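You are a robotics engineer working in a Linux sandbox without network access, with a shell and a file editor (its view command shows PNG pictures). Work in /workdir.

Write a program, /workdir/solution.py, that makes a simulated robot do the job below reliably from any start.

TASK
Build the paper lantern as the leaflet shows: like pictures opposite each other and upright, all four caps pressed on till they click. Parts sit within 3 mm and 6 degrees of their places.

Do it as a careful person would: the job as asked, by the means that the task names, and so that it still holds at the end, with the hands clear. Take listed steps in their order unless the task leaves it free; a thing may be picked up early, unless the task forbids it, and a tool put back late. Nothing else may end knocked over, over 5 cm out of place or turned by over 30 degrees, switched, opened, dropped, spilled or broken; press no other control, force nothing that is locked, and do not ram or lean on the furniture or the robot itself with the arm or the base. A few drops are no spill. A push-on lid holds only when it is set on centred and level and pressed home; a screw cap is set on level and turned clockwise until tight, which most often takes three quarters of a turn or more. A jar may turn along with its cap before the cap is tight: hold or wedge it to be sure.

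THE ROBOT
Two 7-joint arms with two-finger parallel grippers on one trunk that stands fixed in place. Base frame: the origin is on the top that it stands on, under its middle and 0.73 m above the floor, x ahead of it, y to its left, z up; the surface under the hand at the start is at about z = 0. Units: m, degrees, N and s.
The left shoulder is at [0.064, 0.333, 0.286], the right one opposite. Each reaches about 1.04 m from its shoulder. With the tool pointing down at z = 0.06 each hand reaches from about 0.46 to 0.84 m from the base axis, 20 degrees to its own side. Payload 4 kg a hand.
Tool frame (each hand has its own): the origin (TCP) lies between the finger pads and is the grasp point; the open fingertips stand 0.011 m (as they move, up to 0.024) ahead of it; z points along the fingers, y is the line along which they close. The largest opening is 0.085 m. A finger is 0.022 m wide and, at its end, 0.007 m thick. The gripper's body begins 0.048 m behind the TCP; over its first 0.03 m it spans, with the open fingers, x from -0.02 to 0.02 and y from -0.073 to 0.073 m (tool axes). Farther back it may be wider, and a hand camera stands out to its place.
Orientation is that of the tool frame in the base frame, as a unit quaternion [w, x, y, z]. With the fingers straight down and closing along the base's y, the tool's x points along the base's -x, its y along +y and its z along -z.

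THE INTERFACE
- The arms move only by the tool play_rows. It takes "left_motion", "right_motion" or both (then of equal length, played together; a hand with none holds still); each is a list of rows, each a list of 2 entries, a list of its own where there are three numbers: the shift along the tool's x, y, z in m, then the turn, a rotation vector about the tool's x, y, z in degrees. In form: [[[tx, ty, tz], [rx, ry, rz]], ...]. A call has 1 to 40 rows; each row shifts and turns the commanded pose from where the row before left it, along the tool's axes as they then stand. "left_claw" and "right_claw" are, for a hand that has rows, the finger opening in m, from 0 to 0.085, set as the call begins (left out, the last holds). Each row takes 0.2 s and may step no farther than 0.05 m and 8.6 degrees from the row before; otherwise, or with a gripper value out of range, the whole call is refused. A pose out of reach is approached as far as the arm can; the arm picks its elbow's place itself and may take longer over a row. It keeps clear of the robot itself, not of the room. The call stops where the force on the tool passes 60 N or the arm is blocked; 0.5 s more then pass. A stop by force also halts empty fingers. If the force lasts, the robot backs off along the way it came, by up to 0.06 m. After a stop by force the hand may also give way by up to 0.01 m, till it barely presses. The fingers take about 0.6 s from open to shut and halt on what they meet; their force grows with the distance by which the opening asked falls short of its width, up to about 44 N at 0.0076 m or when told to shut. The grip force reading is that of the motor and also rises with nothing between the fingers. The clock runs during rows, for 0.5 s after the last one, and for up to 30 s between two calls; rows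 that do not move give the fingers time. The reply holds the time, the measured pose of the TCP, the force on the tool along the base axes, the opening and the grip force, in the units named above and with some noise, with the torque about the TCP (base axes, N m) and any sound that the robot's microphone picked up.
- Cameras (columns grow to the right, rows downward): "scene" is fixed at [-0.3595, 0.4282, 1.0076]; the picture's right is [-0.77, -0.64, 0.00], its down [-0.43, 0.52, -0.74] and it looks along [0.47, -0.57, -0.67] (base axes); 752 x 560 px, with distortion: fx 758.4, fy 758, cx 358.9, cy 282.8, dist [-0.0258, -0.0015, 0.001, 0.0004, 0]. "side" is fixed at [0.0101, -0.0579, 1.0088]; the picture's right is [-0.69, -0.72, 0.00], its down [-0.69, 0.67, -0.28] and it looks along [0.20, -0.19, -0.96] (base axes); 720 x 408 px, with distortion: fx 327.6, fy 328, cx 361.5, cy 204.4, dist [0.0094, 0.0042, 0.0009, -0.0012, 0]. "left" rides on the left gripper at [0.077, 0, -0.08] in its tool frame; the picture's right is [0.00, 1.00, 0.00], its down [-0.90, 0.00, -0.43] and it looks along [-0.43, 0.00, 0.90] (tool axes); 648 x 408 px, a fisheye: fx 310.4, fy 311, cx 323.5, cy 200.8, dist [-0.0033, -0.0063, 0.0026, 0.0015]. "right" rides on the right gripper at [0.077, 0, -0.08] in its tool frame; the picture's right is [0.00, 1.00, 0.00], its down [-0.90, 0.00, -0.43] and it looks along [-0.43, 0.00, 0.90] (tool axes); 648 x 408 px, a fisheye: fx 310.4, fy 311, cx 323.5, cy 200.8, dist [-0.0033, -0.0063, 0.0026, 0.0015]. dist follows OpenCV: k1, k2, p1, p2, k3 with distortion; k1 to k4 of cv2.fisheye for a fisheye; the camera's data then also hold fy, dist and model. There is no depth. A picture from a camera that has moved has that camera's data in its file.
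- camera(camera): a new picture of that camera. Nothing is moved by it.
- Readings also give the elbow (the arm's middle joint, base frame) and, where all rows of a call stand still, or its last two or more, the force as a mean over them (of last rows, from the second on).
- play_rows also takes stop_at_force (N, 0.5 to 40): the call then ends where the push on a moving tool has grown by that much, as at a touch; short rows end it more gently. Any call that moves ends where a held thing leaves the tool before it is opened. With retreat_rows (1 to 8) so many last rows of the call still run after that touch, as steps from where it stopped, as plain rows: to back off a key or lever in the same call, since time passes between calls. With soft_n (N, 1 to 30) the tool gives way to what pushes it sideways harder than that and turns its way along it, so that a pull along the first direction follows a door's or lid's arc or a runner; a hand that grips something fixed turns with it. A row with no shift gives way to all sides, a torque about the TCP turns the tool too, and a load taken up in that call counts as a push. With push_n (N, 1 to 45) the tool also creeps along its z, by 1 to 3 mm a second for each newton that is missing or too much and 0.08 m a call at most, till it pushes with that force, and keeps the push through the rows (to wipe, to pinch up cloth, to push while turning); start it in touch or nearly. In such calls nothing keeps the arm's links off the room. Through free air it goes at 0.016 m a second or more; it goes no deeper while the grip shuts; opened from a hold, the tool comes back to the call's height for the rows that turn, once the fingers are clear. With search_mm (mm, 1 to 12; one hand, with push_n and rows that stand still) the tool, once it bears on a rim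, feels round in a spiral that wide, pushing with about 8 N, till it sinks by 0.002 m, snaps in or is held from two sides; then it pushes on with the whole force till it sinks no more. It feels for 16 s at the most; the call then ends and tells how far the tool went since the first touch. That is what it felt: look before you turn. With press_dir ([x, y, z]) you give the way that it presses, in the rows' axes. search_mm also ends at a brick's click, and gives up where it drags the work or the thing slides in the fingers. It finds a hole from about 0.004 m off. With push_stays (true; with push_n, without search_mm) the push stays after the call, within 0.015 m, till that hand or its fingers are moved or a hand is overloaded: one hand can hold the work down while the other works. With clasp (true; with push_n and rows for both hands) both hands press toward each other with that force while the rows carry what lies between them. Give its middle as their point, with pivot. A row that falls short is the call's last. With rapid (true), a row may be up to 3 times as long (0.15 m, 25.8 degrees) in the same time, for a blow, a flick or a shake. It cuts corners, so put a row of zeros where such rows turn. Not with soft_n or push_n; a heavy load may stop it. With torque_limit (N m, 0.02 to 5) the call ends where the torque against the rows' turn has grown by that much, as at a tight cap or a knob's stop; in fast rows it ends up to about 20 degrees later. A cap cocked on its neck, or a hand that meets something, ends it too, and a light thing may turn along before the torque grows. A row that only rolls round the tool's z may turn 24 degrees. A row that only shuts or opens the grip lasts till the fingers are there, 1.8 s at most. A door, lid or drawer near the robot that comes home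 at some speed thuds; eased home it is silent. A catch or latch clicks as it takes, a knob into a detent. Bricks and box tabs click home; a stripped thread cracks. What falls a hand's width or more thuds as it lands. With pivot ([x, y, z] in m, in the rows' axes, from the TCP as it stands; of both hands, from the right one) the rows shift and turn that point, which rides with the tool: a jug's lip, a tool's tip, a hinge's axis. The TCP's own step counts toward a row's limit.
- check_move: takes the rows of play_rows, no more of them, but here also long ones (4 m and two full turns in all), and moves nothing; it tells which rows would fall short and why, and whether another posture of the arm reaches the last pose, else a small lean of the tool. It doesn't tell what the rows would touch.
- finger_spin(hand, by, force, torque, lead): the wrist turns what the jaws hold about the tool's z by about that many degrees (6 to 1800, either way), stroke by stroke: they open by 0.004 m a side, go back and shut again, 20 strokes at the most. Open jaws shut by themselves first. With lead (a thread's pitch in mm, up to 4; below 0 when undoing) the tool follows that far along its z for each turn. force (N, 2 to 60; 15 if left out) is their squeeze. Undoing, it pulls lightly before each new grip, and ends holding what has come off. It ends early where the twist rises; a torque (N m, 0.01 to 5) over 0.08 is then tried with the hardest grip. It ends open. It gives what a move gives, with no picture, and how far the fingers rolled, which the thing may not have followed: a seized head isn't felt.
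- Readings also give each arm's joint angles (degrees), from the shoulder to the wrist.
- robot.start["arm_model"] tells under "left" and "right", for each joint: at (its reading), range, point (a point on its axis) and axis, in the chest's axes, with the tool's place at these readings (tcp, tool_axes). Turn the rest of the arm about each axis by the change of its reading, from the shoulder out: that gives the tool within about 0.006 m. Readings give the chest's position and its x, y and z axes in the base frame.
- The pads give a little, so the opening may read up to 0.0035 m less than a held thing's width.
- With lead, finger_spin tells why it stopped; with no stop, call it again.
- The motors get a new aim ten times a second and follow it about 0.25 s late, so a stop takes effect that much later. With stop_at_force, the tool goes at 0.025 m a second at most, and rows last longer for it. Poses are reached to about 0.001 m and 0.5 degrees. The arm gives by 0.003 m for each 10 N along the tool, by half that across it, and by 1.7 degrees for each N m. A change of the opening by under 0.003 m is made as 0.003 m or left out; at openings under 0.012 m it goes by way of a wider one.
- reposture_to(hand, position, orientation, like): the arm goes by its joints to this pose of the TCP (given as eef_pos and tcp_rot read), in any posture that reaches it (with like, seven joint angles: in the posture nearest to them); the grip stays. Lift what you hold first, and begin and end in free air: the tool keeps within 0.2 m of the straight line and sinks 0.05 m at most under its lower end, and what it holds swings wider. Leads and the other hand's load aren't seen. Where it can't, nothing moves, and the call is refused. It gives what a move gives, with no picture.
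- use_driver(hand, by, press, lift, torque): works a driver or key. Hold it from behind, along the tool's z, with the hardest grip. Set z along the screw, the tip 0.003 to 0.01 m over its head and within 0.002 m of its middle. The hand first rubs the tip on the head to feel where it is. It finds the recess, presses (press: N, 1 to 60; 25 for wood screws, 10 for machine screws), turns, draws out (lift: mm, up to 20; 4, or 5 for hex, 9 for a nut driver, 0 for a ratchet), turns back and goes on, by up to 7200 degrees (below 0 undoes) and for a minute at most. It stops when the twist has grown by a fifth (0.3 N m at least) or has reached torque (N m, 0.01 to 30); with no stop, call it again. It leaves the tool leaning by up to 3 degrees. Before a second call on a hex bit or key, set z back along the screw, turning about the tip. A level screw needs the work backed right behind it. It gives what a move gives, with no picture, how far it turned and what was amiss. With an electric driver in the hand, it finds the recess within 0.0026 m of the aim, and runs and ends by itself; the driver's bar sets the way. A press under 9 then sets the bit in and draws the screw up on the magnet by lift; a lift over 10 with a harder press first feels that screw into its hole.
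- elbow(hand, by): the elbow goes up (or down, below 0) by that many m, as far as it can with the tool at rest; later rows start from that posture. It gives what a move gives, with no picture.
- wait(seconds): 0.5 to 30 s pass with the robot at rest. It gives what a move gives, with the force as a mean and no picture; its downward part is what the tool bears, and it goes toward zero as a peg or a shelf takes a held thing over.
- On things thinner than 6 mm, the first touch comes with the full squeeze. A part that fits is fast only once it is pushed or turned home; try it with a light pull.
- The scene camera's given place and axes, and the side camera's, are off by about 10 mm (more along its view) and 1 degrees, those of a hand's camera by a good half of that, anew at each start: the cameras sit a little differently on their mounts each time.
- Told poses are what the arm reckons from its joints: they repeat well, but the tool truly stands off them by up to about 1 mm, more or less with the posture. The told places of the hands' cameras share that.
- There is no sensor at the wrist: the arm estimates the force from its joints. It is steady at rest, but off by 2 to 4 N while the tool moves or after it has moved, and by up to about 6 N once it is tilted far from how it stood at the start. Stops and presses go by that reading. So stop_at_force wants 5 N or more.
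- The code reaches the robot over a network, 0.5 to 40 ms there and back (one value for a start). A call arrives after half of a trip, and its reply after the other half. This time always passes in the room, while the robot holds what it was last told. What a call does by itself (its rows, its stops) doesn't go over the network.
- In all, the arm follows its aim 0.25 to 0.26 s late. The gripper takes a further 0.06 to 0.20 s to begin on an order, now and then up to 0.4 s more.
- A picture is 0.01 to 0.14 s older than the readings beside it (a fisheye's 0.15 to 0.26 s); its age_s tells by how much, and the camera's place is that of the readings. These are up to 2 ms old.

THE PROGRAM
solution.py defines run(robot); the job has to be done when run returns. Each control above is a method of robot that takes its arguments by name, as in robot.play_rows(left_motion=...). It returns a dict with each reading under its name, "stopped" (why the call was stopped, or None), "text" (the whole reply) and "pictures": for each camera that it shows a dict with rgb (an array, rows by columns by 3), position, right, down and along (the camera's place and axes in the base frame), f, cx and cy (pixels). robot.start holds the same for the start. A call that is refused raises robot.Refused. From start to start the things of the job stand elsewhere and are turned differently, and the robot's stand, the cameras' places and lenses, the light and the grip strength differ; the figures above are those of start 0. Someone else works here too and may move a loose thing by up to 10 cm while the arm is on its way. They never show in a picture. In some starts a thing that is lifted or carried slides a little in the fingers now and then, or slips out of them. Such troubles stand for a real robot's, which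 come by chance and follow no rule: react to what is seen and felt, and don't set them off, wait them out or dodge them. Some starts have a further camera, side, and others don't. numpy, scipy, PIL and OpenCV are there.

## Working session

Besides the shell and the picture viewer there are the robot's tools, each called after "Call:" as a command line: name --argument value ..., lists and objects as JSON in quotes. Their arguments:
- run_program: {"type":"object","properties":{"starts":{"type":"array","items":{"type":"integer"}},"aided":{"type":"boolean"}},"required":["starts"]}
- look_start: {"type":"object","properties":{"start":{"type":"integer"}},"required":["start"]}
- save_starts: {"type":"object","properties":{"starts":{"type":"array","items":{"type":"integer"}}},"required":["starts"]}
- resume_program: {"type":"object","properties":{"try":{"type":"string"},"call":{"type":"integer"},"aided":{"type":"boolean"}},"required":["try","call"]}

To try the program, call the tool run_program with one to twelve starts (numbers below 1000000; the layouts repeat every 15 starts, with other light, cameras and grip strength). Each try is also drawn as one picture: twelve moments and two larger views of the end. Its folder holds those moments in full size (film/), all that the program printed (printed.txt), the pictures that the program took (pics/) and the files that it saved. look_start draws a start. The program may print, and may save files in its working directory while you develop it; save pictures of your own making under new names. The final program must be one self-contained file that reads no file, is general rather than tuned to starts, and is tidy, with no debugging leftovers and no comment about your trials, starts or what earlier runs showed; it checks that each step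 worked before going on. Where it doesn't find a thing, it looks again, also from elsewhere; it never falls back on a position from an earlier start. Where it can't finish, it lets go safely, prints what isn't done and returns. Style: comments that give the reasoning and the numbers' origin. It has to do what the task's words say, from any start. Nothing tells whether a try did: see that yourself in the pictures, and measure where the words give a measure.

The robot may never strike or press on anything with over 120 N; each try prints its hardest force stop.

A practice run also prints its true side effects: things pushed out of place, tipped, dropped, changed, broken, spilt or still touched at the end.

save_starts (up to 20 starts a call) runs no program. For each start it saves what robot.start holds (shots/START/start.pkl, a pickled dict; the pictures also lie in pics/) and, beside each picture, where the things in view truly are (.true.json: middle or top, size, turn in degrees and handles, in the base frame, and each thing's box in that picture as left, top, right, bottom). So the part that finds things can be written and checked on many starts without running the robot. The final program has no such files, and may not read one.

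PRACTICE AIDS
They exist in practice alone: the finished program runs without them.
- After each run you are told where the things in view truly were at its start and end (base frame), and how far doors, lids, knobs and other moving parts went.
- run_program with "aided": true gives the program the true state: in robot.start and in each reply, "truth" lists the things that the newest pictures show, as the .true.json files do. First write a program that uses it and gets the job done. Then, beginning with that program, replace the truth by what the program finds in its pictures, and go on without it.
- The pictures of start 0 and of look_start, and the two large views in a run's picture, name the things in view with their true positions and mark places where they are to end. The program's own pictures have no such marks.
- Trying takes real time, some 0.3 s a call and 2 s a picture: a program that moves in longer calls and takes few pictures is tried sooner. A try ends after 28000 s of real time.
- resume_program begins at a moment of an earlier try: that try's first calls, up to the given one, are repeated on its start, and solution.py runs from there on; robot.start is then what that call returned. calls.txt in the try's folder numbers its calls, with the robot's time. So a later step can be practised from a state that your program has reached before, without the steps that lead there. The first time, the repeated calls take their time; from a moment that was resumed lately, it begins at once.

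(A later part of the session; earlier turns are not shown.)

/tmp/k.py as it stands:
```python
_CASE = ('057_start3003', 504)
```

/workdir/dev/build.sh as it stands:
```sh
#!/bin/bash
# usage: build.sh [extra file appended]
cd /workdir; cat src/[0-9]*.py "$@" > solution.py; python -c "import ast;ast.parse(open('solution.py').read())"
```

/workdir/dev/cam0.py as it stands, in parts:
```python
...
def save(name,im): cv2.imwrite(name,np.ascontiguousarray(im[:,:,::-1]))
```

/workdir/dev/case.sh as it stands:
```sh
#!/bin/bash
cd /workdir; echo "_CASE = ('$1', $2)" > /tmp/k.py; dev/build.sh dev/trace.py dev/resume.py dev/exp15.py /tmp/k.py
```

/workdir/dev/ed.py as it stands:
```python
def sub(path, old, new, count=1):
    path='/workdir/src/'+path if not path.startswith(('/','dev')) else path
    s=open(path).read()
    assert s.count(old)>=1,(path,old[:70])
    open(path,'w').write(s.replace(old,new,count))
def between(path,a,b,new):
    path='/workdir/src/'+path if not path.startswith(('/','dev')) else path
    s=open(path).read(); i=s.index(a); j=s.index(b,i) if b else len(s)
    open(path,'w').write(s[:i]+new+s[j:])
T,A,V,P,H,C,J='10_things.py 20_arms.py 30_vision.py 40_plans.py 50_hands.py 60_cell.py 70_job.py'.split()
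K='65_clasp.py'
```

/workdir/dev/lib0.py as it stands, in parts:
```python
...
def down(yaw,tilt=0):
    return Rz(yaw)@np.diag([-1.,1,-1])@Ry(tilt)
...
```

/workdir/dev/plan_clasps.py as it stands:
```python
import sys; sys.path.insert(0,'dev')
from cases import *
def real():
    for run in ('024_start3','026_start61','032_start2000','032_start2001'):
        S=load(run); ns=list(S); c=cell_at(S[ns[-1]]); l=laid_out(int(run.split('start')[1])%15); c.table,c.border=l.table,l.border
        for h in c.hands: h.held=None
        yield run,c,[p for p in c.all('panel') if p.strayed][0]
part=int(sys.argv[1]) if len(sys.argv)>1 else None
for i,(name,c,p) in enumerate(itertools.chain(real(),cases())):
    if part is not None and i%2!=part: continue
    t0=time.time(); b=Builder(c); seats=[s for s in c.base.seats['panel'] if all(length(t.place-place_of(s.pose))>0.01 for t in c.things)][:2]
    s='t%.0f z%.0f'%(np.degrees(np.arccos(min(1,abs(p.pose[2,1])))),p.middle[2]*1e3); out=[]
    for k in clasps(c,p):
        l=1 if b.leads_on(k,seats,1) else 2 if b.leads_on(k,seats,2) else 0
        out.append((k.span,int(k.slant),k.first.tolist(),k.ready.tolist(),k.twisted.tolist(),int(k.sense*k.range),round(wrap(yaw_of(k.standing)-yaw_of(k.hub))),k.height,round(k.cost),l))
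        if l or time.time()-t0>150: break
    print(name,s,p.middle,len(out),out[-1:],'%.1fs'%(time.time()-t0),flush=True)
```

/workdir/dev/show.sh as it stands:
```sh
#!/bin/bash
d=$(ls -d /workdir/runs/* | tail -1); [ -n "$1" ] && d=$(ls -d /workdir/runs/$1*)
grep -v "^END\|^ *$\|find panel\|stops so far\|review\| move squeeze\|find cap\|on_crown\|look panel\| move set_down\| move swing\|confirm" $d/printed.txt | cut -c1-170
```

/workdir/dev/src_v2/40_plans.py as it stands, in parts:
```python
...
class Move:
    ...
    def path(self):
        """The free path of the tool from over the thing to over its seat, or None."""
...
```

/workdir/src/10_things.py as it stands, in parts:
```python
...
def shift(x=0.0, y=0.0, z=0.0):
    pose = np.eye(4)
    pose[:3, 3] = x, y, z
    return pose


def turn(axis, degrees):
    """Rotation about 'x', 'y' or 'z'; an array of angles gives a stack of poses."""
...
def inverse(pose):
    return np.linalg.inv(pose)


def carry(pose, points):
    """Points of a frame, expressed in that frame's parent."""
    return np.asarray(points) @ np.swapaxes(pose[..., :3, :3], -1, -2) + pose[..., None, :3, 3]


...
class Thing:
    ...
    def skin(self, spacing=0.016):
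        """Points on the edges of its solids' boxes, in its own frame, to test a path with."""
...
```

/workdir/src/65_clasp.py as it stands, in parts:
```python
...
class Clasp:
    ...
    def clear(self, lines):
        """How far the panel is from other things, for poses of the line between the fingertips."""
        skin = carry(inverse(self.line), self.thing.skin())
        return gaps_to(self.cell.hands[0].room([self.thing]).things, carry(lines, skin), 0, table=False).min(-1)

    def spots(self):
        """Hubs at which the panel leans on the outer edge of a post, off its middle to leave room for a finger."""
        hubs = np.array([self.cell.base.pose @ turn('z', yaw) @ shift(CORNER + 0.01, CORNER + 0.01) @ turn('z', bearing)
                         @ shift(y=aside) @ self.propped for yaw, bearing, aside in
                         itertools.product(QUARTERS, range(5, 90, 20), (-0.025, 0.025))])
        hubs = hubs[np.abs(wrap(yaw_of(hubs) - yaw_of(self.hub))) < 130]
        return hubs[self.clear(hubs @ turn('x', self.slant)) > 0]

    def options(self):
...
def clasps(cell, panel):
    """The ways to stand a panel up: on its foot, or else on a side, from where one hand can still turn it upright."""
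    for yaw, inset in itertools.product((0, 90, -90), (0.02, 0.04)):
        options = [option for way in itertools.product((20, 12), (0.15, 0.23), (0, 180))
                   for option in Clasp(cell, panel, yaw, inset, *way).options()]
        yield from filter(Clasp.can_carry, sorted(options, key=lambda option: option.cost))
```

```bash
cd /workdir && ls runs/076_start3003/pics | head -20; python - <<'E'
from PIL import Image
d='runs/076_start3003/pics/'
ims=[Image.open(d+n) for n in ('696_left.png','697_right.png','695_scene.png')]
W=648*2;H=408+560
m=Image.new('RGB',(W,H))
m.paste(ims[0],(0,0));m.paste(ims[1],(648,0));m.paste(ims[2],(0,408))
m.save('/tmp/m.png')
E
cat runs/076_start3003/printed.txt | tail -20
```

```text
695_scene.json
695_scene.png
696_left.json
696_left.png
697_right.json
697_right.png
699_scene.json
699_scene.png
701_scene.json
701_scene.png
703_scene.json
703_scene.png
705_scene.json
705_scene.png
707_scene.json
707_scene.png
709_scene.json
709_scene.png
711_scene.json
711_scene.png
out [ 58.4   0.5 106.8] [-57.8   0.7 106.8] [-1.2  0.3  0.7] [ 0.   0.8 -0.4] [([0.496, 0.141, 0.018], 43.0, 85)]
up [ 57.9   0.4 137.1] [-58.4   0.9 136.7] [-0.7  2.  -1.4] [-0.2  2.1 -1.3] [([0.496, 0.141, 0.018], 43.0, 85)]
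END lantern base [0.468, 0.016, 0.013] 157.0 0
END battery candle [0.469, 0.016, 0.052] -86.0 0
END grooved post [0.497, -0.061, 0.097] 67.0 0
END grooved post [0.437, 0.092, 0.097] -115.0 0
END grooved post [0.544, 0.046, 0.097] 157.0 0
END grooved post [0.391, -0.014, 0.097] -23.0 0
END toadstool panel [0.496, 0.141, 0.018] 43.0 85
END fir panel [0.465, -0.295, 0.071] 58.0 0
END toadstool panel [0.521, -0.007, 0.091] 66.0 0
END fir panel [0.426, -0.271, 0.071] 58.0 0
END crown frame [0.51, 0.35, 0.006] 96.0 0
END post cap [0.639, 0.172, 0.011] 50.0 0
END post cap [0.618, -0.009, 0.011] 107.0 0
END post cap [0.409, -0.129, 0.011] -164.0 0
END post cap [0.636, 0.055, 0.011] 165.0 0
END post rack [0.369, 0.235, 0.012] 89.0 0
real time 102 s, cpu 1 s
                                                                                                                                                                                                                                                                                                                                                                                                                                                                                                                                                                                                                                                                                                                                                                                                                                                                                                                                                                                                                                                                                                                                                                                                                                                                                                                                                                                                                                                                                                                                                                                                                                                                                                         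                                                                                                                                                                                                                                                                                                                                                                                                                                                                                                                                                                                                                                                                                                                                                                                                                                                                                                                                                                                                                                                                                                                                                                                                                                                                                                                                                                                                               
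```

View /tmp/m.png

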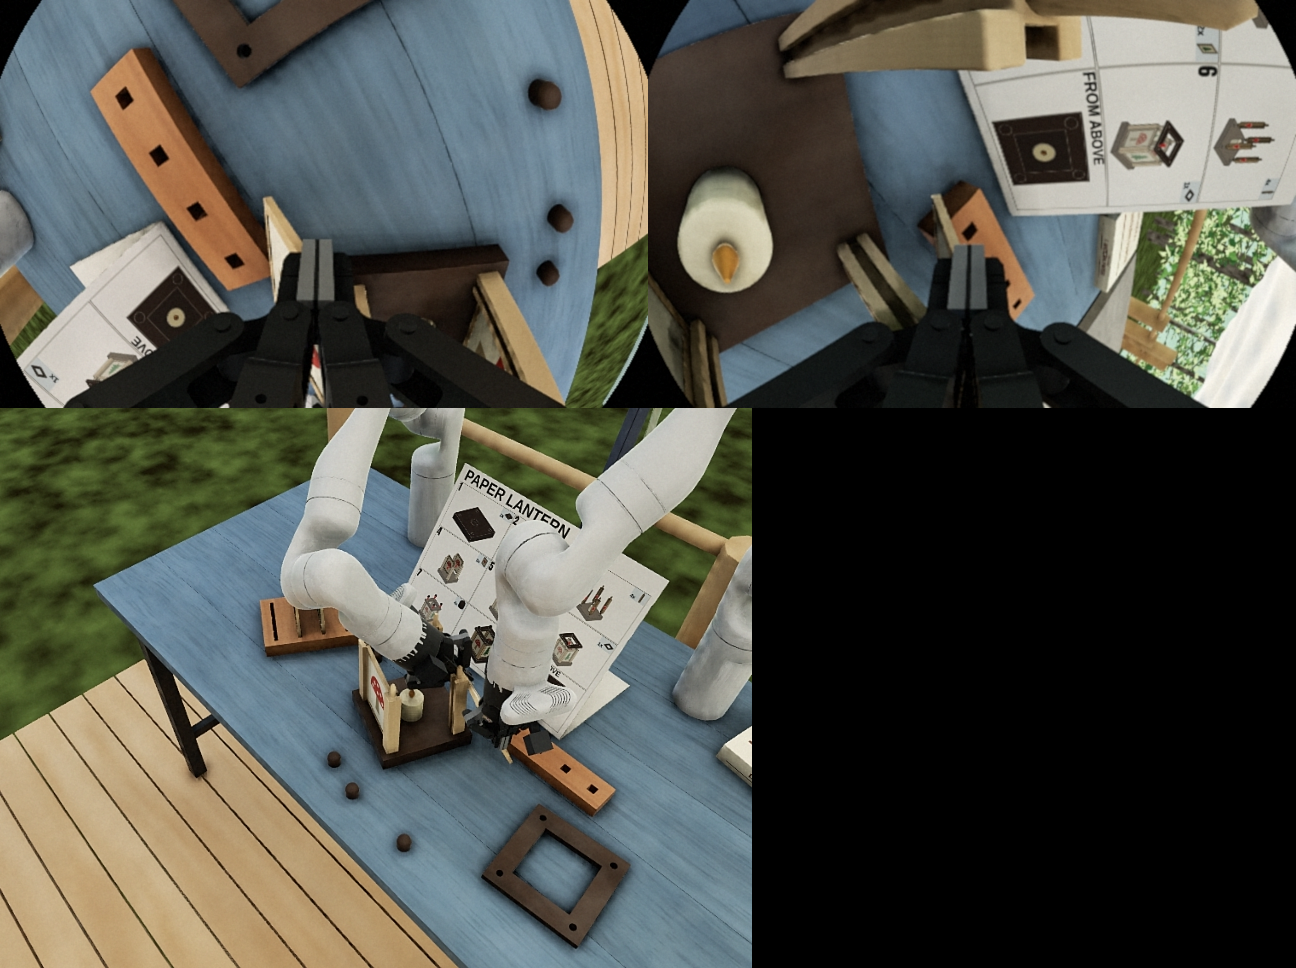

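```bash
cd /workdir && head -c 3000 runs/076_start3003/printed.txt | cut -c1-200; echo; dev/show.sh 075 | head -40
```

```text
start [ 51.8  -0.  106.9] [-51.8  -0.  106.1] [ 6.8 -0.4  3.9] [-6.1  1.6  1.3] [([0.425, 0.138, 0.082], 62.0, 27)]
out [ 52.2   0.8 107. ] [-51.7   0.2 106.2] [ 4.9 -0.2  3.3] [-4.5  1.1  0.9] [([0.425, 0.139, 0.082], 62.0, 27)]
out [ 51.6   0.3 106.5] [-52.6   0.4 105.7] [3.4 0.6 2.1] [-2.7  0.9  0.7] [([0.424, 0.138, 0.082], 62.0, 27)]
out [ 51.7   0.4 106.4] [-52.6   0.4 106.7] [1.9 1.5 1.9] [-1.2  1.5  1. ] [([0.424, 0.138, 0.083], 62.0, 27)]
out [ 52.6   0.2 106.6] [-53.1   0.8 106.8] [1.  1.9 1.4] [0.  1.8 0.1] [([0.492, 0.131, 0.022], 40.0, 86)]
out [ 53.5   0.  106.4] [-54.1   1.2 106.6] [0.  1.4 0.9] [-0.5  0.4 -0.3] [([0.496, 0.141, 0.018], 43.0, 85)]
out [ 55.1   0.3 107. ] [-54.6   1.2 106.5] [0.4 1.5 1. ] [-0.6  1.3  0.2] [([0.496, 0.141, 0.018], 43.0, 85)]
out [ 56.    0.  106.8] [-55.8   1.2 106.6] [-0.2  1.   1.1] [ 0.3  0.9 -0.3] [([0.496, 0.141, 0.018], 43.0, 85)]
out [ 57.    0.9 106.9] [-56.9   0.3 106.4] [-0.8  0.2  0.6] [-0.1  1.1 -0.3] [([0.496, 0.141, 0.018], 43.0, 85)]
out [ 58.4   0.5 106.8] [-57.8   0.7 106.8] [-1.2  0.3  0.7] [ 0.   0.8 -0.4] [([0.496, 0.141, 0.018], 43.0, 85)]
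up [ 57.9   0.4 137.1] [-58.4   0.9 136.7] [-0.7  2.  -1.4] [-0.2  2.1 -1.3] [([0.496, 0.141, 0.018], 43.0, 85)]
END lantern base [0.468, 0.016, 0.013] 157.0 0
END battery candle [0.469, 0.016, 0.052] -86.0 0
END grooved post [0.497, -0.061, 0.097] 67.0 0
END grooved post [0.437, 0.092, 0.097] -115.0 0
END grooved post [0.544, 0.046, 0.097] 157.0 0
END grooved post [0.391, -0.014, 0.097] -23.0 0
END toadstool panel [0.496, 0.141, 0.018] 43.0 85
END fir panel [0.465, -0.295, 0.071] 58.0 0
END toadstool panel [0.521, -0.007, 0.091] 66.0 0
END fir panel [0.426, -0.271, 0.071] 58.0 0
END crown frame [0.51, 0.35, 0.006] 96.0 0
END post cap [0.639, 0.172, 0.011] 50.0 0
END post cap [0.618, -0.009, 0.011] 107.0 0
END post cap [0.409, -0.129, 0.011] -164.0 0
END post cap [0.636, 0.055, 0.011] 165.0 0
END post rack [0.369, 0.235, 0.012] 89.0 0
real time 102 s, cpu 1 s
                                                                                                                                                                                                        

CASE 057_start3003 504
CLASP 0.104 20.0 0.23 83 [-20  20] [10 50] [-10  60] 30 [0.434 0.133 0.103] tilt 90.000000000012
    [75] come panel(1) 0.83 by [-1.  -2.1  0. ] 0.1 err [-0.6 -2.4 -0.3] 0.1 t90 toadstool
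   [109] go stand_up gap -5.0 leans [-20  20] z 0.230 F 6.5 slack -0.4 
   [110] go stand_up gap -5.0 leans [10 50] z 0.230 F 12.3 slack -0.3 
   tilt 112.0 line [  0.3  -1.2 111.9]
   [113] go swing_down gap -4.5 leans [10 50] z 0.230 F 12.1 slack -0.2 
   [114] go swing_down gap -4.0 leans [10 50] z 0.230 F 11.2 slack -0.3 
   [115] go swing_down gap -3.5 leans [10 50] z 0.230 F 10.5 slack -0.3 
   [116] go swing_down gap -3.0 leans [10 50] z 0.230 F 9.4 slack -0.3 
   [117] go swing_down gap -2.5 leans [10 50] z 0.230 F 7.2 slack -0.2 
   [118] go swing_down gap -2.0 leans [10 50] z 0.230 F 7.0 slack -0.2 
   [119] go swing_down gap -2.0 leans [-10  60] z 0.230 F 7.1 slack -0.3 
   [120] go swing_down gap -2.0 leans [10 50] z 0.230 F 7.8 slack 0.0 
   tilt 82.6 line [  0.5  -0.9 111. ]
   [123] go swing_down gap -2.0 leans [-10  60] z 0.230 F 7.3 slack -0.3 
   [124] go swing_down gap -2.0 leans [10 50] z 0.230 F 7.4 slack -0.1 
   tilt 54.2 line [  0.5  -1.2 110.9]
   [127] go swing_down gap -2.0 leans [-10  60] z 0.230 F 6.5 slack -0.4 
   [128] go swing_down gap -2.0 leans [10 50] z 0.230 F 7.7 slack -0.1 
   tilt 27.5 line [  0.5  -1.1 110.5]
   [132] go swing_down gap -2.0 leans [ 2.507 42.507] z 0.230 F 7.0 slack -0.2 
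   tilt 19.4 line [  0.5  -0.2 109.8]
   [135] go stand_up gap -2.0 leans [ 2.507 42.507] z 0.230 F 5.6 slack 0.0 
   [136] go stand_up gap -2.0 leans [ 2.507 42.507] z 0.107 F 6.5 slack 0.1 
   [137] go stand_up gap 8.0 leans [ 2.507 42.507] z 0.107 F -1.1 slack 13.1 []
   [138] go stand_up gap 8.0 leans [ 2.507 42.507] z 0.230 F 0.5 slack 13.0 []
   truth err [-69.1  -5.5  48.1] 7.7 t87 toadstool
Going on after this: the panel had to be stood up
CLASP 0.13 12.0 0.15 63 [-30  10] [0 0] [ 20 -10] 30 [0.443 0.131 0.063] tilt 77.57075738437229
  [190] t=938.5 elbow  ['right hand out of reach, approached as far as the arm can: row 1'] [0.3878, 0.1964, 0.1744] F [0.9, 1.2, 0.9] 0.0 23.3
    [199] come panel(1) 0.92 by [ 0.8  0.5 -0. ] 0.1 err [ 0.1 -0.6  1.2] -0.5 t87 toadstool
   [239] go stand_up gap -5.0 leans [-30  10] z 0.150 F 7.0 slack -0.5 
   [240] go stand_up gap -5.0 leans [0 0] z 0.150 F 9.2 slack -0.5 
   tilt 68.8 line [-12.1  -0.3  64.2]
   [243] go swing_down gap -4.5 leans [0 0] z 0.150 F 7.2 slack -0.5 
   [244] go swing_down gap -4.0 leans [0 0] z 0.150 F 7.2 slack -0.5 
   [245] go swing_down gap -3.5 leans [0 0] z 0.150 F 5.2 slack -0.5 
   [246] go swing_down gap -3.5 leans [ 20 -10] z 0.150 F 6.3 slack -0.7 
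   [247] go swing_down gap -3.5 leans [0 0] z 0.150 F 6.0 slack -0.8 
```

```bash
cd /workdir && cat src/10_things.py
```

```text
"""Builds the paper lantern: candle, four posts, toadstool panels, fir panels, crown, four caps.

The program keeps a model of the table: every thing is a few convex solids with a colour and a
pose. The hand cameras fill that model in, and correct it just before each grip and each fit.
Grips and paths are chosen by trying candidates against the model, every fit is made with a
guarded move, and every part is looked at again before the next one is fetched.

Units are m, degrees and N. A pose is a 4 x 4 matrix in the robot's base frame.
"""
import copy
import heapq
import itertools

import cv2
import numpy as np
from scipy.optimize import linear_sum_assignment
from scipy.spatial import ConvexHull
from scipy.spatial.transform import Rotation


class Trouble(Exception):
    """A step did not work; the text says what was seen or felt."""


class OutOfReach(Trouble):
    """A move was not begun, as no path was found or the arm could not follow it."""


class Stuck(Exception):
    """The job cannot be finished; the text says why."""


# ------------------------------------------------------------------------------------------ poses

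def shift(x=0.0, y=0.0, z=0.0):
    pose = np.eye(4)
    pose[:3, 3] = x, y, z
    return pose


def turn(axis, degrees):
    """Rotation about 'x', 'y' or 'z'; an array of angles gives a stack of poses."""
    angle = np.radians(degrees)
    pose = np.tile(np.eye(4), np.shape(angle) + (1, 1))
    i, j = {'x': (1, 2), 'y': (2, 0), 'z': (0, 1)}[axis]
    pose[..., i, i] = pose[..., j, j] = np.cos(angle)
    pose[..., j, i] = np.sin(angle)
    pose[..., i, j] = -np.sin(angle)
    return pose


def nudge(step):
    """Pose from a shift and a rotation vector in radians."""
    pose = shift(*step[:3])
    pose[:3, :3] = Rotation.from_rotvec(step[3:6]).as_matrix()
    return pose


def step_between(start, end):
    """Shift and rotation vector (radians), in the axes of start, that lead to end."""
    pose = inverse(start) @ end
    return np.r_[pose[:3, 3], Rotation.from_matrix(pose[:3, :3]).as_rotvec()]


def on_table(x, y, yaw=0.0, z=0.0):
    return shift(x, y, z) @ turn('z', yaw)


def inverse(pose):
    return np.linalg.inv(pose)


def carry(pose, points):
    """Points of a frame, expressed in that frame's parent."""
    return np.asarray(points) @ np.swapaxes(pose[..., :3, :3], -1, -2) + pose[..., None, :3, 3]


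def place_of(pose):
    return pose[..., :3, 3]


def yaw_of(pose):
    return np.degrees(np.arctan2(pose[..., 1, 0], pose[..., 0, 0]))


def lean_of(tool):
    """Degrees between the fingers and straight down."""
    return np.degrees(np.arccos(np.clip(-tool[..., 2, 2], -1, 1)))


def apart(first, second):
    """Distance and angle between two poses."""
    step = step_between(first, second)
    return length(step[:3]), np.degrees(length(step[3:]))


def near(first, second, distance, angle):
    return np.less(apart(first, second), (distance, angle)).all()


def wrap(degrees, period=360.0):
    return (degrees + period / 2) % period - period / 2


def length(vectors):
    return np.linalg.norm(vectors, axis=-1)


def unit(vectors):
    return vectors / (length(vectors)[..., None] + 1e-12)


def flattened(turned):
    """A rotation matrix, turned the least so that one of its axes stands upright."""
    axis = turned[:, np.abs(turned[2]).argmax()]
    axis = axis * np.sign(axis[2])
    return Rotation.from_rotvec(unit(np.cross(axis, (0, 0, 1))) * np.arccos(min(1, axis[2]))).as_matrix() @ turned


DOWN = np.diag([-1.0, 1.0, -1.0, 1.0])      # fingers down, closing along y
QUARTERS = (0, 90, 180, 270)


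# ----------------------------------------------------------------------------------------- things

class Solid:
    """A convex piece of a thing: corners and faces for the cameras, a bounding box for paths."""

    def __init__(self, points, colour, frame=np.eye(4), round_=False, mark=False):
        low, high = points.min(0), points.max(0)
        self.frame, self.half = frame @ shift(*(low + high) / 2), (high - low) / 2
        self.points = carry(frame, points)
        self.faces = np.unique(ConvexHull(self.points).equations.round(7), axis=0)
        self.colour, self.round = colour, round_
        self.mark = mark        # a mark is the mouth of a hole: seen, but in nobody's way

    def holds(self, points):
        return (points @ self.faces[:, :3].T + self.faces[:, 3] < 0).all(-1)


def block(size, at, colour, frame=np.eye(4), mark=False):
    """A box that stands on the point at."""
    corners = np.array(list(itertools.product((-0.5, 0.5), (-0.5, 0.5), (0, 1)))) * size
    return Solid(corners, colour, frame @ shift(*at), mark=mark)


def lathe(profile, at, colour, mark=False):
    """A round solid from (radius, height) pairs."""
    angles = np.radians(np.arange(0, 360, 15))
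    rings = [np.c_[r * np.cos(angles), r * np.sin(angles), np.full(len(angles), z)] for r, z in profile]
    return Solid(np.vstack(rings), colour, shift(*at), round_=True, mark=mark)


# The kit's sizes were measured in close pictures and by touch. A thing's origin is the middle of
# its foot, z is up as it stands in the lantern.
CORNER = 0.058          # sockets, posts, panels and crown holes lie this far from the middle
BASE_TOP = 0.026
TENON = 0.014           # a post's square foot, which sinks into the socket
SHOULDER = 0.145        # of a post, over its foot; the pin stands on it
PIN = 0.024
PANEL_WIDTH, PANEL_HEIGHT = 0.104, 0.130
CROWN_THICK = 0.012
CAP_HEIGHT = 0.022
RECESS = 0.010          # the candle sinks this far into the base
CROWN_SEAT = BASE_TOP - TENON + SHOULDER
CORNERS = [(x * CORNER, y * CORNER) for x, y in ((-1, -1), (1, -1), (1, 1), (-1, 1))]
FILM = 0.0002           # thickness given to a mark

SHAPES = {
    'base': [block((0.156, 0.156, BASE_TOP), (0, 0, 0), 'brown')]
    + [block((0.0124, 0.0124, FILM), (x, y, BASE_TOP), 'hole', mark=True) for x, y in CORNERS],
    'candle': [lathe([(0.020, 0), (0.020, 0.050)], (0, 0, 0), 'white'),
               lathe([(0.003, 0), (0.005, 0.008), (0.001, 0.022)], (0, 0, 0.050), 'flame')],
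    'post': [block((0.020, 0.020, SHOULDER - TENON), (0, 0, TENON), 'wood'),
             block((0.012, 0.012, TENON), (0, 0, 0), 'wood'),
             lathe([(0.004, 0), (0.004, 0.019), (0.002, PIN)], (0, 0, SHOULDER), 'wood')],
    'panel': [block((PANEL_WIDTH, 0.0054, PANEL_HEIGHT), (0, 0, 0), 'wood')],
    'crown': [block((0.152, 0.030, CROWN_THICK), (0, 0.061, 0), 'brown', turn('z', a)) for a in QUARTERS]
    + [lathe([(0.00475, 0), (0.00475, FILM)], (x, y, CROWN_THICK), 'hole', mark=True) for x, y in CORNERS],
    'cap': [lathe([(0.011, 0), (0.011, 0.013), (0.0095, 0.0175), (0.006, 0.0207), (0.001, CAP_HEIGHT)],
                  (0, 0, 0), 'brown'),
            lathe([(0.004, 0), (0.004, FILM)], (0, 0, -FILM / 4), 'hole', mark=True)],
    'post rack': [block((0.200, 0.052, 0.024), (0, 0, 0), 'orange')],
    'panel rack': [block((0.132, 0.180, 0.028), (0, 0, 0), 'orange')],
    'paper box': [block((0.215, 0.155, 0.025), (0, 0, 0), 'white')],
    'leaflet': [block((0.420, 0.004, 0.300), (0, 0, 0), 'white', shift(0, -0.0945, 0.004) @ turn('x', -30)),
                block((0.420, 0.193, 0.004), (0, 0, 0), 'white')]
    + [block((0.004, 0.100, 0.170), (x, 0.040, 0), 'white') for x in (-0.13, 0.13)],
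}

# For each host and kind of part: where the parts stand in it, and how far they slide down into it.
# A post's grooves face its own +x and +y, and so its two neighbours in the lantern.
SEATS = {
    'post rack': {'post': ([shift(x, 0, 0.010) for x in (-0.075, -0.025, 0.025, 0.075)], TENON)},
    'panel rack': {'panel': ([shift(0, y, 0.006) for y in (-0.0675, -0.0225, 0.0225, 0.0675)], 0.022)},
    'base': {
        'candle': ([shift(z=BASE_TOP - RECESS)], RECESS),
        'post': ([turn('z', a) @ shift(-CORNER, -CORNER, BASE_TOP - TENON) for a in QUARTERS], TENON),
        'panel': ([turn('z', a) @ shift(0, -CORNER, BASE_TOP) for a in QUARTERS], CROWN_SEAT - BASE_TOP),
        'crown': ([shift(z=CROWN_SEAT)], PIN),
        'cap': ([shift(x, y, CROWN_SEAT + CROWN_THICK) for x, y in CORNERS], PIN - CROWN_THICK),
    },
}
PERIODS = {'leaflet': 360, 'panel rack': 180, 'post rack': 180, 'base': 90, 'crown': 90, 'paper box': 180}


class Seat:
    """A place for a part: in the lantern, in a rack or, with no host, on the table."""

    def __init__(self, host, local, entry):
        self.host, self.local = host, local
        self.entry = entry      # how far the part slides down into it

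    @property
    def pose(self):
        return self.local if self.host is None else self.host.pose @ self.local


class Thing:
    def __init__(self, kind, pose, seat=None, solids=None):
        self.kind, self.pose, self.seat, self.solids = kind, pose, seat, solids or SHAPES[kind]
        self.radius = max(length(solid.points).max() for solid in self.solids)
        self.picture = None     # of a panel: 'toadstool' or 'fir'
        self.built_in = False   # seen to sit right in the lantern
        self.strayed = False    # has fallen or been moved, and may lie anyhow
        self.seats = {part: [Seat(self, place, entry) for place in places]
                      for part, (places, entry) in SEATS.get(kind, {}).items()}

    @property
    def host(self):
        return self.seat and self.seat.host

    @property
    def place(self):
        return place_of(self.pose)

    @property
    def middle(self):
        points = carry(self.pose, np.vstack([solid.points for solid in self.solids]))
        return (points.min(0) + points.max(0)) / 2

    @property
    def lowest(self):
        return min(carry(self.pose, solid.points)[:, 2].min() for solid in self.solids)

    def laid_flat(self, pose):
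        """The pose nearest to this one in which it rests on the table."""
        corners = np.vstack([solid.points for solid in self.solids])
        middle, flat = (corners.min(0) + corners.max(0)) / 2, np.eye(4)
        flat[:3, :3] = flattened(pose[:3, :3])
        flat = shift(*carry(pose, [middle])[0]) @ flat @ shift(*-middle)
        return shift(z=-carry(flat, corners)[:, 2].min()) @ flat

    @property
    def tone(self):
        """Things of one tone cannot be told from each other by colour."""
        return 'pale' if self.solids[0].colour in ('wood', 'white') else self.solids[0].colour

    @property
    def shades(self):
        """The colours that its pixels may have."""
        own = {solid.colour for solid in self.solids} | {'hole'}
        return tuple(sorted(own | {'white', 'toadstool', 'fir'} if self.kind == 'panel' else own))

    def core(self, count=80):
        """Points spread through its body, in its own frame."""
        corners = np.vstack([solid.points for solid in self.solids])
        points = np.random.default_rng(0).uniform(corners.min(0), corners.max(0), (4 * count, 3))
        return points[np.any([solid.holds(points) for solid in self.solids], 0)][:count]

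    def skin(self, spacing=0.016):
        """Points on the edges of its solids' boxes, in its own frame, to test a path with."""
        points = []
        for solid in self.solids:
            if not solid.mark:
                axes = [np.linspace(-h, h, int(np.ceil(2 * h / spacing)) + 1) for h in solid.half]
                grid = np.array(list(itertools.product(*axes)))
                points.append(carry(solid.frame, grid[np.isclose(np.abs(grid), solid.half).sum(1) >= 2]))
        return np.vstack(points)


def move_group(group, pose):
    """Moves things together, so that the first comes to a pose."""
    move = pose @ inverse(group[0].pose)
    for thing in group:
        thing.pose = move @ thing.pose
```

```bash
cd /workdir && python - <<'E'
import sys; sys.path.insert(0,'dev')
from ed import *
sub(K,"skin = carry(inverse(self.line), self.thing.skin())","skin = carry(inverse(self.line), self.thing.skin(0.006))")
sub(K,"""        return hubs[self.clear(hubs @ turn('x', self.slant)) > 0]
""","""        for out in (0, 0.012):      # its foot has to reach the table even if it comes down a little farther out
            hubs = hubs[self.clear(hubs @ shift(y=self.sense * out) @ turn('x', self.slant)) > 0]
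        return hubs
""")
sub(K,"""    \"\"\"The ways to stand a panel up: on its foot, or else on a side, from where one hand can still turn it upright.\"\"\"
    for yaw, inset in itertools.product((0, 90, -90), (0.02, 0.04)):
""","""    \"\"\"The ways to stand a panel up: on its foot, or else on a side, from where one hand can still turn it upright.

    The fingers bear at least 25 mm from its middle; with less, its weight does not swing it down.
    \"\"\"
    for yaw, inset in ((0, 0.02), (90, 0.02), (-90, 0.02), (0, 0.04)):
""")
E
dev/build.sh && time OPENBLAS_NUM_THREADS=1 python dev/plan_clasps.py 2>&1 | tail -30; cat dev/exp15.py; cat dev/resume.py
```

```text
024_start3 t1 z3 [ 0.535 -0.155  0.003] 1 [(0.104, -20, [-20, 0], [-40, -20], [-60, -10], -30, -24, 0.15, 71, 1)] 2.7s
026_start61 t12 z17 [ 0.272 -0.015  0.017] 0 [] 15.7s
032_start2000 t19 z20 [0.214 0.23  0.02 ] 0 [] 0.3s
032_start2001 t0 z3 [ 0.557 -0.098  0.003] 1 [(0.104, 20, [40, 0], [50, -10], [30, 0], 60, 53, 0.23, 20, 1)] 5.2s
start30010 t10 z41 [0.366 0.143 0.041] 1 [(0.104, 20, [40, 0], [60, 40], [70, 20], 30, -5, 0.23, 74, 1)] 21.0s
start30011 t10 z19 [0.332 0.003 0.019] 1 [(0.13, -20, [-30, 0], [-30, 0], [-10, -10], -30, 11, 0.15, 49, 2)] 17.9s
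start30012 t1 z32 [0.347 0.144 0.032] 1 [(0.104, -20, [20, 0], [40, 0], [60, -10], -30, 65, 0.23, 42, 1)] 13.5s
start30013 t6 z9 [ 0.038 -0.628  0.009] 0 [] 0.2s
start30020 t71 z73 [0.249 0.209 0.073] 0 [] 0.3s
start30021 t1 z4 [ 0.15  -0.014  0.004] 0 [] 9.7s
start30022 t2 z31 [0.24  0.214 0.031] 0 [] 0.3s
start30030 t0 z3 [ 0.617 -0.153  0.003] 1 [(0.104, 20, [-20, 20], [20, 40], [0, 50], 30, 28, 0.23, 86, 1)] 5.6s
start30031 t3 z7 [ 0.552 -0.126  0.007] 3 [(0.13, 12, [-20, 30], [30, 20], [10, 30], 30, 77, 0.23, 88, 2)] 9.4s
start30040 t14 z19 [-0.022 -0.203  0.019] 0 [] 0.3s
start30041 t0 z3 [0.314 0.15  0.003] 1 [(0.104, -12, [0, -40], [-10, -30], [10, -40], -30, -60, 0.23, 58, 1)] 5.4s
start30060 t1 z4 [ 0.335 -0.228  0.004] 0 [] 0.5s
start30061 t11 z19 [0.51  0.004 0.019] 0 [] 3.6s
start30070 t90 z52 [0.145 0.21  0.052] 0 [] 0.5s
start30071 t0 z3 [0.334 0.132 0.003] 1 [(0.104, 20, [10, -10], [70, 50], [70, 20], 30, -7, 0.23, 141, 1)] 10.1s
start30072 t0 z3 [0.088 0.185 0.003] 0 [] 9.6s
start30073 t0 z27 [ 0.241 -0.191  0.027] 4 [(0.104, -20, [0, 20], [-10, 10], [-20, 30], -30, 8, 0.23, 55, 1)] 19.0s
start30074 t1 z9 [0.138 0.176 0.009] 1 [(0.104, -12, [-20, 10], [-30, -10], [-50, 0], -30, -10, 0.15, 71, 1)] 4.4s


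# ===== development: go on from a fallen panel =====
import glob as _gl
PATIENCE = 4
import time as _tm
_T0 = _tm.time()
def _panel_truth(p):
    T = [x for x in _LOG['spy'].r.camera(camera='scene').get('truth') or [] if ' panel' in x['name']]
    return [(x['centre'], x['yaw'], x['tilt']) for x in T if length(p.middle - x['centre']) < 0.08]
def _moved(r, s, *a, **k):
    who = _sys._getframe(2).f_code.co_name
    if who != 'take': print('   [%d] go %s gap %.1f leans %s z %.3f F %.1f slack %.1f' % (_LOG['spy'].n, who, s.state[2] * 1e3, s.state[1], s.state[0][2, 3], s.squeeze, s.slack * 1e3), _panel_truth(s.thing) if who == 'stand_up' and s.state[2] > 0.006 else '')
_wrap(Clasp, 'move', _moved)
_wrap(Clasp, 'look', lambda r, s, *a: print('   tilt %.1f line %s' % (s.tilt, np.round(place_of(s.line) * 1e3, 1))))
_stand = Clasp.stand_up
def _standing(s):
    print('CLASP', s.span, s.slant, s.height, round(s.cost), s.first, s.ready, s.twisted, s.range, place_of(s.standing), 'tilt', s.tilt)
    try: _stand(s)
    finally: print('   truth', _vs(s.thing))
Clasp.stand_up = _standing
def _run(robot):
    run, n = _CASE; print('CASE', run, n)
    cell = restored(robot, run, n)
    _, _, pose, half = _pk.load(open('/workdir/dev/lay/lay%d.pkl' % (int(run.split('start')[1]) % 15), 'rb'))
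    cell.table = Thing('table', pose, solids=[block((*(2 * half[:2]), FILM), (0, 0, -FILM), 'table')]); cell.border = [border_of(cell.table, cell.the('leaflet'))]
    if run == '034_start0': cell.the('leaflet').pose = cell.the('leaflet').pose @ turn('z', 180); cell.border = [border_of(cell.table, cell.the('leaflet'))]
    for t in cell.things:
        if t.host is cell.base: cell.take_seat(t); t.built_in = t.kind != 'cap'
    fallen = [t for t in cell.all('panel') if t.host is None and t.picture != 'gone']
    for t in fallen: t.strayed = True; cell.lose(t)
    b = Builder(cell); undone = b.undone
    def some():
        if _tm.time() - _T0 > 900: raise Stuck('TIME')
        if all(t.host is cell.base and t.seat in cell.base.seats['panel'] for t in fallen) and _sys._getframe(1).f_code.co_name == 'build': raise Stuck('DONE')
        L = [(s[0], [p for p in s[1] if p in fallen], s[2]) for s in undone() if any(p in fallen for p in s[1])]
        return L
    b.undone = some
    try: print(b.build())
    except Stuck as e: print('STUCK', e)


# ===== development: go on from a saved model =====
def restored(robot, run, n):
    shots = _pk.load(open('/workdir/runs/%s/shots.pkl' % run, 'rb'))['shots']
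    s = [x for x in shots if x['n'] <= n and x['cam'] != 'scene'][-1]
    start = dict(_pk.load(open('/workdir/shots/0/start.pkl', 'rb'))); start.update(robot.start); robot.start = start
    c = Cell(robot); c.readings = robot.last = robot.wait(seconds=0.5); T = []
    for k, p, pic, host in s['things']: t = Thing(k, p.copy()); t.picture = pic; T.append(t)
    c.things = T
    for t, x in zip(T, s['things']):
        if x[3] is not None: t.seat = Seat(T[x[3]], inverse(T[x[3]].pose) @ t.pose, 0.014); t.seat = c.seat_of(t) or t.seat
        t.strayed = t.pose[2, 2] < 0.95
    for h, m in zip(c.hands, s['mounts']): h.mount = m.copy(); h.doubt = 0.003
    g = np.array([(x, y) for x in np.arange(0.1, 0.6, 0.02) for y in np.arange(-0.6, 0.6, 0.02)]); c.spots = g[np.argsort(length(g - (0.4, 0)))]
    return c
def _truth(name, far=0.02):
    return [(x['centre'], x['yaw'], x['tilt']) for x in _LOG['spy'].r.camera(camera='scene').get('truth') if name in x['name'] and x['tilt'] > 3]
real	2m37.178s
user	2m36.926s
sys	0m0.192s
```

```bash
cd /workdir && dev/case.sh 057_start3003 504
```

```text
(no output)
```

Call:
resume_program --try "057_start3003" --call 504 --aided true

```text
start 3003: the program ran to its end; ended at 970 s after 259 calls; force stops 0; side effects: none; picture: runs/077_start3003/film.png
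truly, at the start (base frame, m): lantern base middle [0.468, 0.016, 0.013], turned 157.0 degrees; battery candle middle [0.621, -0.165, 0.036], turned -122.0 degrees; grooved post middle [0.37, 0.16, 0.095], turned 90.0 degrees; grooved post middle [0.37, 0.21, 0.095], turned -180.0 degrees; grooved post middle [0.37, 0.26, 0.095], turned 90.0 degrees; grooved post middle [0.37, 0.31, 0.095], turned 0.0 degrees; toadstool panel middle [0.506, -0.322, 0.071], turned 57.0 degrees; fir panel middle [0.468, -0.297, 0.071], turned 57.0 degrees; toadstool panel middle [0.393, -0.249, 0.071], turned 57.0 degrees; fir panel middle [0.431, -0.273, 0.071], turned 57.0 degrees; crown frame middle [0.51, 0.35, 0.006], turned 96.0 degrees; post cap middle [0.639, 0.172, 0.011], turned 50.0 degrees; post cap middle [0.618, -0.009, 0.011], turned 107.0 degrees; post cap middle [0.409, -0.129, 0.011], turned -164.0 degrees; post cap middle [0.636, 0.055, 0.011], turned 165.0 degrees; panel rack middle [0.451, -0.286, 0.014], turned 57.0 degrees
truly, at the end (base frame, m): lantern base middle [0.468, 0.016, 0.013], turned 157.0 degrees; battery candle middle [0.469, 0.016, 0.052], turned -86.0 degrees; grooved post middle [0.497, -0.061, 0.097], turned 66.0 degrees; grooved post middle [0.47, 0.171, 0.022], turned 67.0 degrees; grooved post middle [0.544, 0.046, 0.097], turned 157.0 degrees; grooved post middle [0.391, -0.015, 0.097], turned -23.0 degrees; toadstool panel middle [0.423, 0.063, 0.09], turned -113.0 degrees; fir panel middle [0.465, -0.295, 0.071], turned 58.0 degrees; toadstool panel middle [0.521, -0.007, 0.091], turned 66.0 degrees; fir panel middle [0.426, -0.271, 0.071], turned 58.0 degrees; crown frame middle [0.51, 0.35, 0.006], turned 96.0 degrees; post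 cap middle [0.639, 0.172, 0.011], turned 50.0 degrees; post cap middle [0.618, -0.009, 0.011], turned 107.0 degrees; post cap middle [0.409, -0.129, 0.011], turned -164.0 degrees; post cap middle [0.636, 0.055, 0.011], turned 165.0 degrees; paper lantern leaflet middle [0.203, 0.012, 0.133], turned 86.0 degrees
```

```bash
cd /workdir && dev/show.sh | head -90
```

```text
CASE 057_start3003 504
CLASP 0.104 20.0 0.23 86 [-20  20] [20 40] [ 0 50] 30 [ 0.368 -0.045  0.103] tilt 90.00000000004779
    [75] come panel(1) 0.84 by [-0.7 -2.2 -0. ] 0.0 err [-0.7 -2.3 -0.3] 0.1 t90 toadstool
   [109] go stand_up gap -5.0 leans [-20  20] z 0.230 F 5.5 slack -0.3 
   [110] go stand_up gap -5.0 leans [20 40] z 0.230 F 9.9 slack -0.2 
   tilt 106.2 line [ -0.5   1.4 109.2]
   [113] go swing_down gap -4.5 leans [20 40] z 0.230 F 9.5 slack -0.3 
   [114] go swing_down gap -4.0 leans [20 40] z 0.230 F 8.5 slack -0.3 
   [115] go swing_down gap -3.5 leans [20 40] z 0.230 F 6.6 slack -0.2 
   [116] go swing_down gap -3.0 leans [20 40] z 0.230 F 6.3 slack -0.3 
   [117] go swing_down gap -3.0 leans [ 0 50] z 0.230 F 5.7 slack -0.2 
   [118] go swing_down gap -3.0 leans [20 40] z 0.230 F 5.8 slack 0.2 
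   tilt 76.5 line [ -0.1   1.6 109.7]
   [121] go swing_down gap -3.0 leans [ 0 50] z 0.230 F 6.5 slack -0.1 
   [122] go swing_down gap -3.0 leans [20 40] z 0.230 F 6.7 slack 0.1 
   tilt 47.9 line [ -0.    1.6 110. ]
   [125] go swing_down gap -2.5 leans [20 40] z 0.230 F 6.4 slack -0.0 
   [126] go swing_down gap -2.5 leans [ 0 50] z 0.230 F 5.1 slack 0.0 
   [127] go swing_down gap -2.5 leans [20 40] z 0.230 F 4.5 slack -0.2 
   tilt 18.9 line [ -0.    1.2 109.9]
   [131] go swing_down gap -2.5 leans [21.063 41.063] z 0.230 F 5.3 slack 0.0 
   tilt 19.7 line [ -0.2   0.3 110. ]
   [134] go stand_up gap -2.5 leans [21.063 41.063] z 0.230 F 6.2 slack -0.1 
   [135] go stand_up gap -2.5 leans [21.063 41.063] z 0.107 F 6.5 slack 0.1 
   [136] go stand_up gap 8.0 leans [21.063 41.063] z 0.107 F -1.7 slack 13.2 [([0.354, -0.045, 0.061], 91.0, 20)]
   [137] go stand_up gap 8.0 leans [21.063 41.063] z 0.230 F -0.2 slack 15.9 [([0.354, -0.045, 0.061], 91.0, 20)]
   truth err [-1.1  0.1  3.7] 2.3 t20 toadstool
Going on after this: the panel had to be stood up
MOVE [159] t=855 left panel [ 0.334 -0.045  0.004] to base cost 33 lean 20/0 cpu 2.0
    [168] fetch panel(1) 0.85 by [-0.6  0.5  0. ] 0.7 err [0.9 0.5 3.7] -0.0 t20 toadstool
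    [183] look_at_held panel(1) 0.99 by [ -1.6 -22.5  -6.1] 25.8 err [ 7.5 -9.7 17.1] 5.1 t24 toadstool
    [187] look_at_held panel(1) 0.96 by [0.4 0.1 0.1] 0.1 err [ -6.4 -15.9  12.4] -0.7 t13 toadstool
    [187] look_at_held base(7) 0.91 by [-0.7 -0.7 -0. ] 0.1 err [-0.6 -0.8  0.1] -0.7 t0 
    [225] look_at_held panel(1) 0.91 by [ 4.4 10.3  5. ] 12.5 err [ -6.7 -15.1   8.5] -0.5 t26 toadstool
    [225] look_at_held base(7) 0.90 by [-0.  -0.2  0. ] 0.0 err [-0.7 -1.   0.1] -0.7 t0 
  [254] t=968.9 elbow  ['left hand out of reach, approached as far as the arm can: row 1'] [0.326, 0.0387, 0.2129] F [0.5, 0.2, 0.7] 0.0853 0.1
    [256] check_part base(8) 0.56 by [-0.1  0.2  0. ] 0.2 err [-0.8 -0.8  0.1] -0.5 t0 
    [256] check_part panel(1) 0.55 by [-1.2  0.5 -0. ] 0.2 err [-10.1 -24.1   1. ] -0.5 t102 toadstool
STUCK DONE
real time 220 s, cpu 28 s
```

View /workdir/runs/077_start3003/film.png

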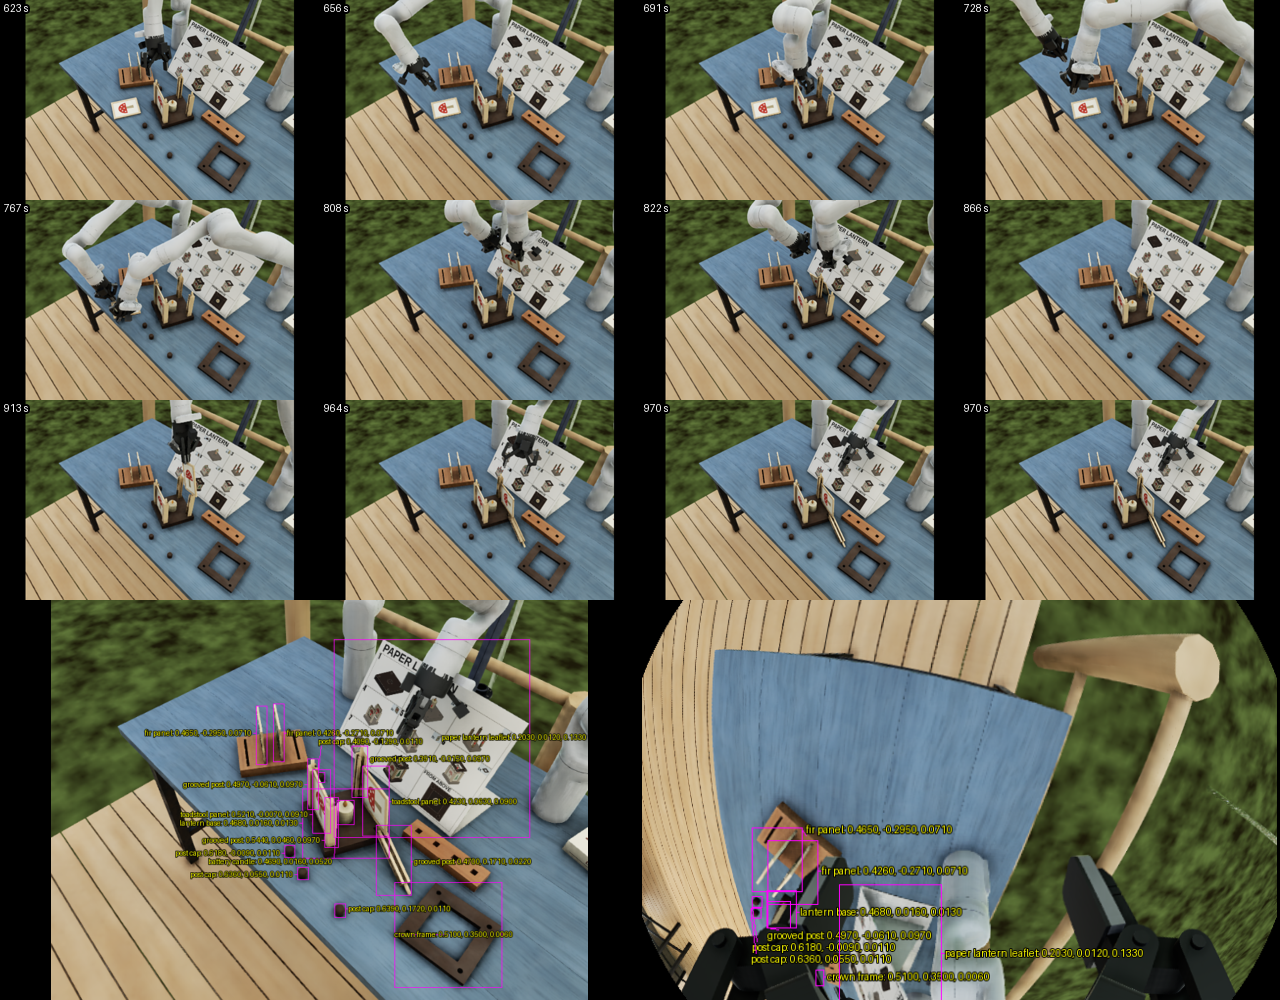

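```bash
cd /workdir && sed -n '/^MOVE \[159/,$p' runs/077_start3003/printed.txt | grep -v "^END\|^ *$" | cut -c1-220; ls runs/077_start3003/pics | grep png | tail -12; grep -n "" runs/077_start3003/calls.txt | sed -n '670,765p' | cut -c1-150
```

```text
MOVE [159] t=855 left panel [ 0.334 -0.045  0.004] to base cost 33 lean 20/0 cpu 2.0
    [168] fetch panel(1) 0.85 by [-0.6  0.5  0. ] 0.7 err [0.9 0.5 3.7] -0.0 t20 toadstool
    [183] look_at_held panel(1) 0.99 by [ -1.6 -22.5  -6.1] 25.8 err [ 7.5 -9.7 17.1] 5.1 t24 toadstool
    [187] look_at_held panel(1) 0.96 by [0.4 0.1 0.1] 0.1 err [ -6.4 -15.9  12.4] -0.7 t13 toadstool
    [187] look_at_held base(7) 0.91 by [-0.7 -0.7 -0. ] 0.1 err [-0.6 -0.8  0.1] -0.7 t0 
    [225] look_at_held panel(1) 0.91 by [ 4.4 10.3  5. ] 12.5 err [ -6.7 -15.1   8.5] -0.5 t26 toadstool
    [225] look_at_held base(7) 0.90 by [-0.  -0.2  0. ] 0.0 err [-0.7 -1.   0.1] -0.7 t0 
  [254] t=968.9 elbow  ['left hand out of reach, approached as far as the arm can: row 1'] [0.326, 0.0387, 0.2129] F [0.5, 0.2, 0.7] 0.0853 0.1
    [256] check_part base(8) 0.56 by [-0.1  0.2  0. ] 0.2 err [-0.8 -0.8  0.1] -0.5 t0 
    [256] check_part panel(1) 0.55 by [-1.2  0.5 -0. ] 0.2 err [-10.1 -24.1   1. ] -0.5 t102 toadstool
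STUCK DONE
real time 220 s, cpu 28 s
693_scene.png
695_scene.png
705_right.png
712_right.png
717_right.png
727_left.png
742_left.png
746_left.png
785_left.png
809_left.png
817_left.png
818_scene.png
670:670 866.2 s check_move
671:671 870.3 s play_rows
672:672 874.1 s play_rows
673:673 874.8 s play_rows
674:674 874.8 s camera
675:675 875.0 s check_move
676:676 875.4 s check_move
677:677 876.3 s play_rows
678:678 877.0 s play_rows
679:679 877.7 s play_rows
680:680 878.4 s play_rows
681:681 881.5 s play_rows
682:682 882.2 s play_rows
683:683 882.9 s play_rows
684:684 883.6 s play_rows
685:685 884.4 s play_rows
686:686 886.1 s play_rows
687:687 887.4 s play_rows
688:688 888.1 s play_rows
689:689 888.1 s camera
690:690 888.7 s check_move
691:691 891.4 s play_rows
692:692 892.1 s play_rows
693:693 892.1 s camera
694:694 893.0 s play_rows
695:695 893.8 s play_rows
696:696 894.5 s play_rows
697:697 895.2 s play_rows
698:698 896.9 s play_rows
699:699 897.6 s play_rows
700:700 898.3 s play_rows
701:701 899.0 s play_rows
702:702 899.7 s play_rows
703:703 900.8 s play_rows
704:704 901.9 s play_rows
705:705 903.0 s play_rows
706:706 904.1 s play_rows
707:707 905.2 s play_rows
708:708 906.3 s play_rows
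709:709 907.4 s play_rows
710:710 908.5 s play_rows
711:711 909.2 s play_rows
712:712 910.0 s play_rows
713:713 910.7 s play_rows
714:714 911.4 s play_rows
715:715 913.1 s play_rows
716:716 913.8 s play_rows
717:717 914.5 s play_rows
718:718 915.2 s play_rows
719:719 915.9 s play_rows
720:720 917.0 s play_rows
721:721 918.1 s play_rows
722:722 919.2 s play_rows
723:723 920.3 s play_rows
724:724 921.4 s play_rows
725:725 922.5 s play_rows
726:726 923.6 s play_rows
727:727 924.8 s play_rows
728:728 925.9 s play_rows
729:729 927.0 s play_rows
730:730 927.7 s play_rows
731:731 927.7 s camera
732:732 929.6 s play_rows
733:733 930.3 s play_rows
734:734 932.0 s play_rows
735:735 932.7 s play_rows
736:736 933.5 s play_rows
737:737 934.1 s play_rows
738:738 934.9 s play_rows
739:739 936.0 s play_rows
740:740 937.1 s play_rows
741:741 938.2 s play_rows
742:742 939.3 s play_rows
743:743 940.4 s play_rows
744:744 941.5 s play_rows
745:745 942.6 s play_rows
746:746 943.7 s play_rows
747:747 944.8 s play_rows
748:748 945.9 s play_rows
749:749 947.0 s play_rows
750:750 948.1 s play_rows
751:751 954.1 s play_rows
752:752 955.2 s play_rows
753:753 956.5 s play_rows
754:754 957.2 s play_rows
755:755 957.2 s camera
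756:756 957.5 s check_move
757:757 960.9 s play_rows
758:758 964.2 s play_rows
759:759 967.3 s play_rows
760:760 968.9 s elbow
761:761 969.6 s play_rows
762:762 969.6 s camera
763:763 970.2 s camera
```

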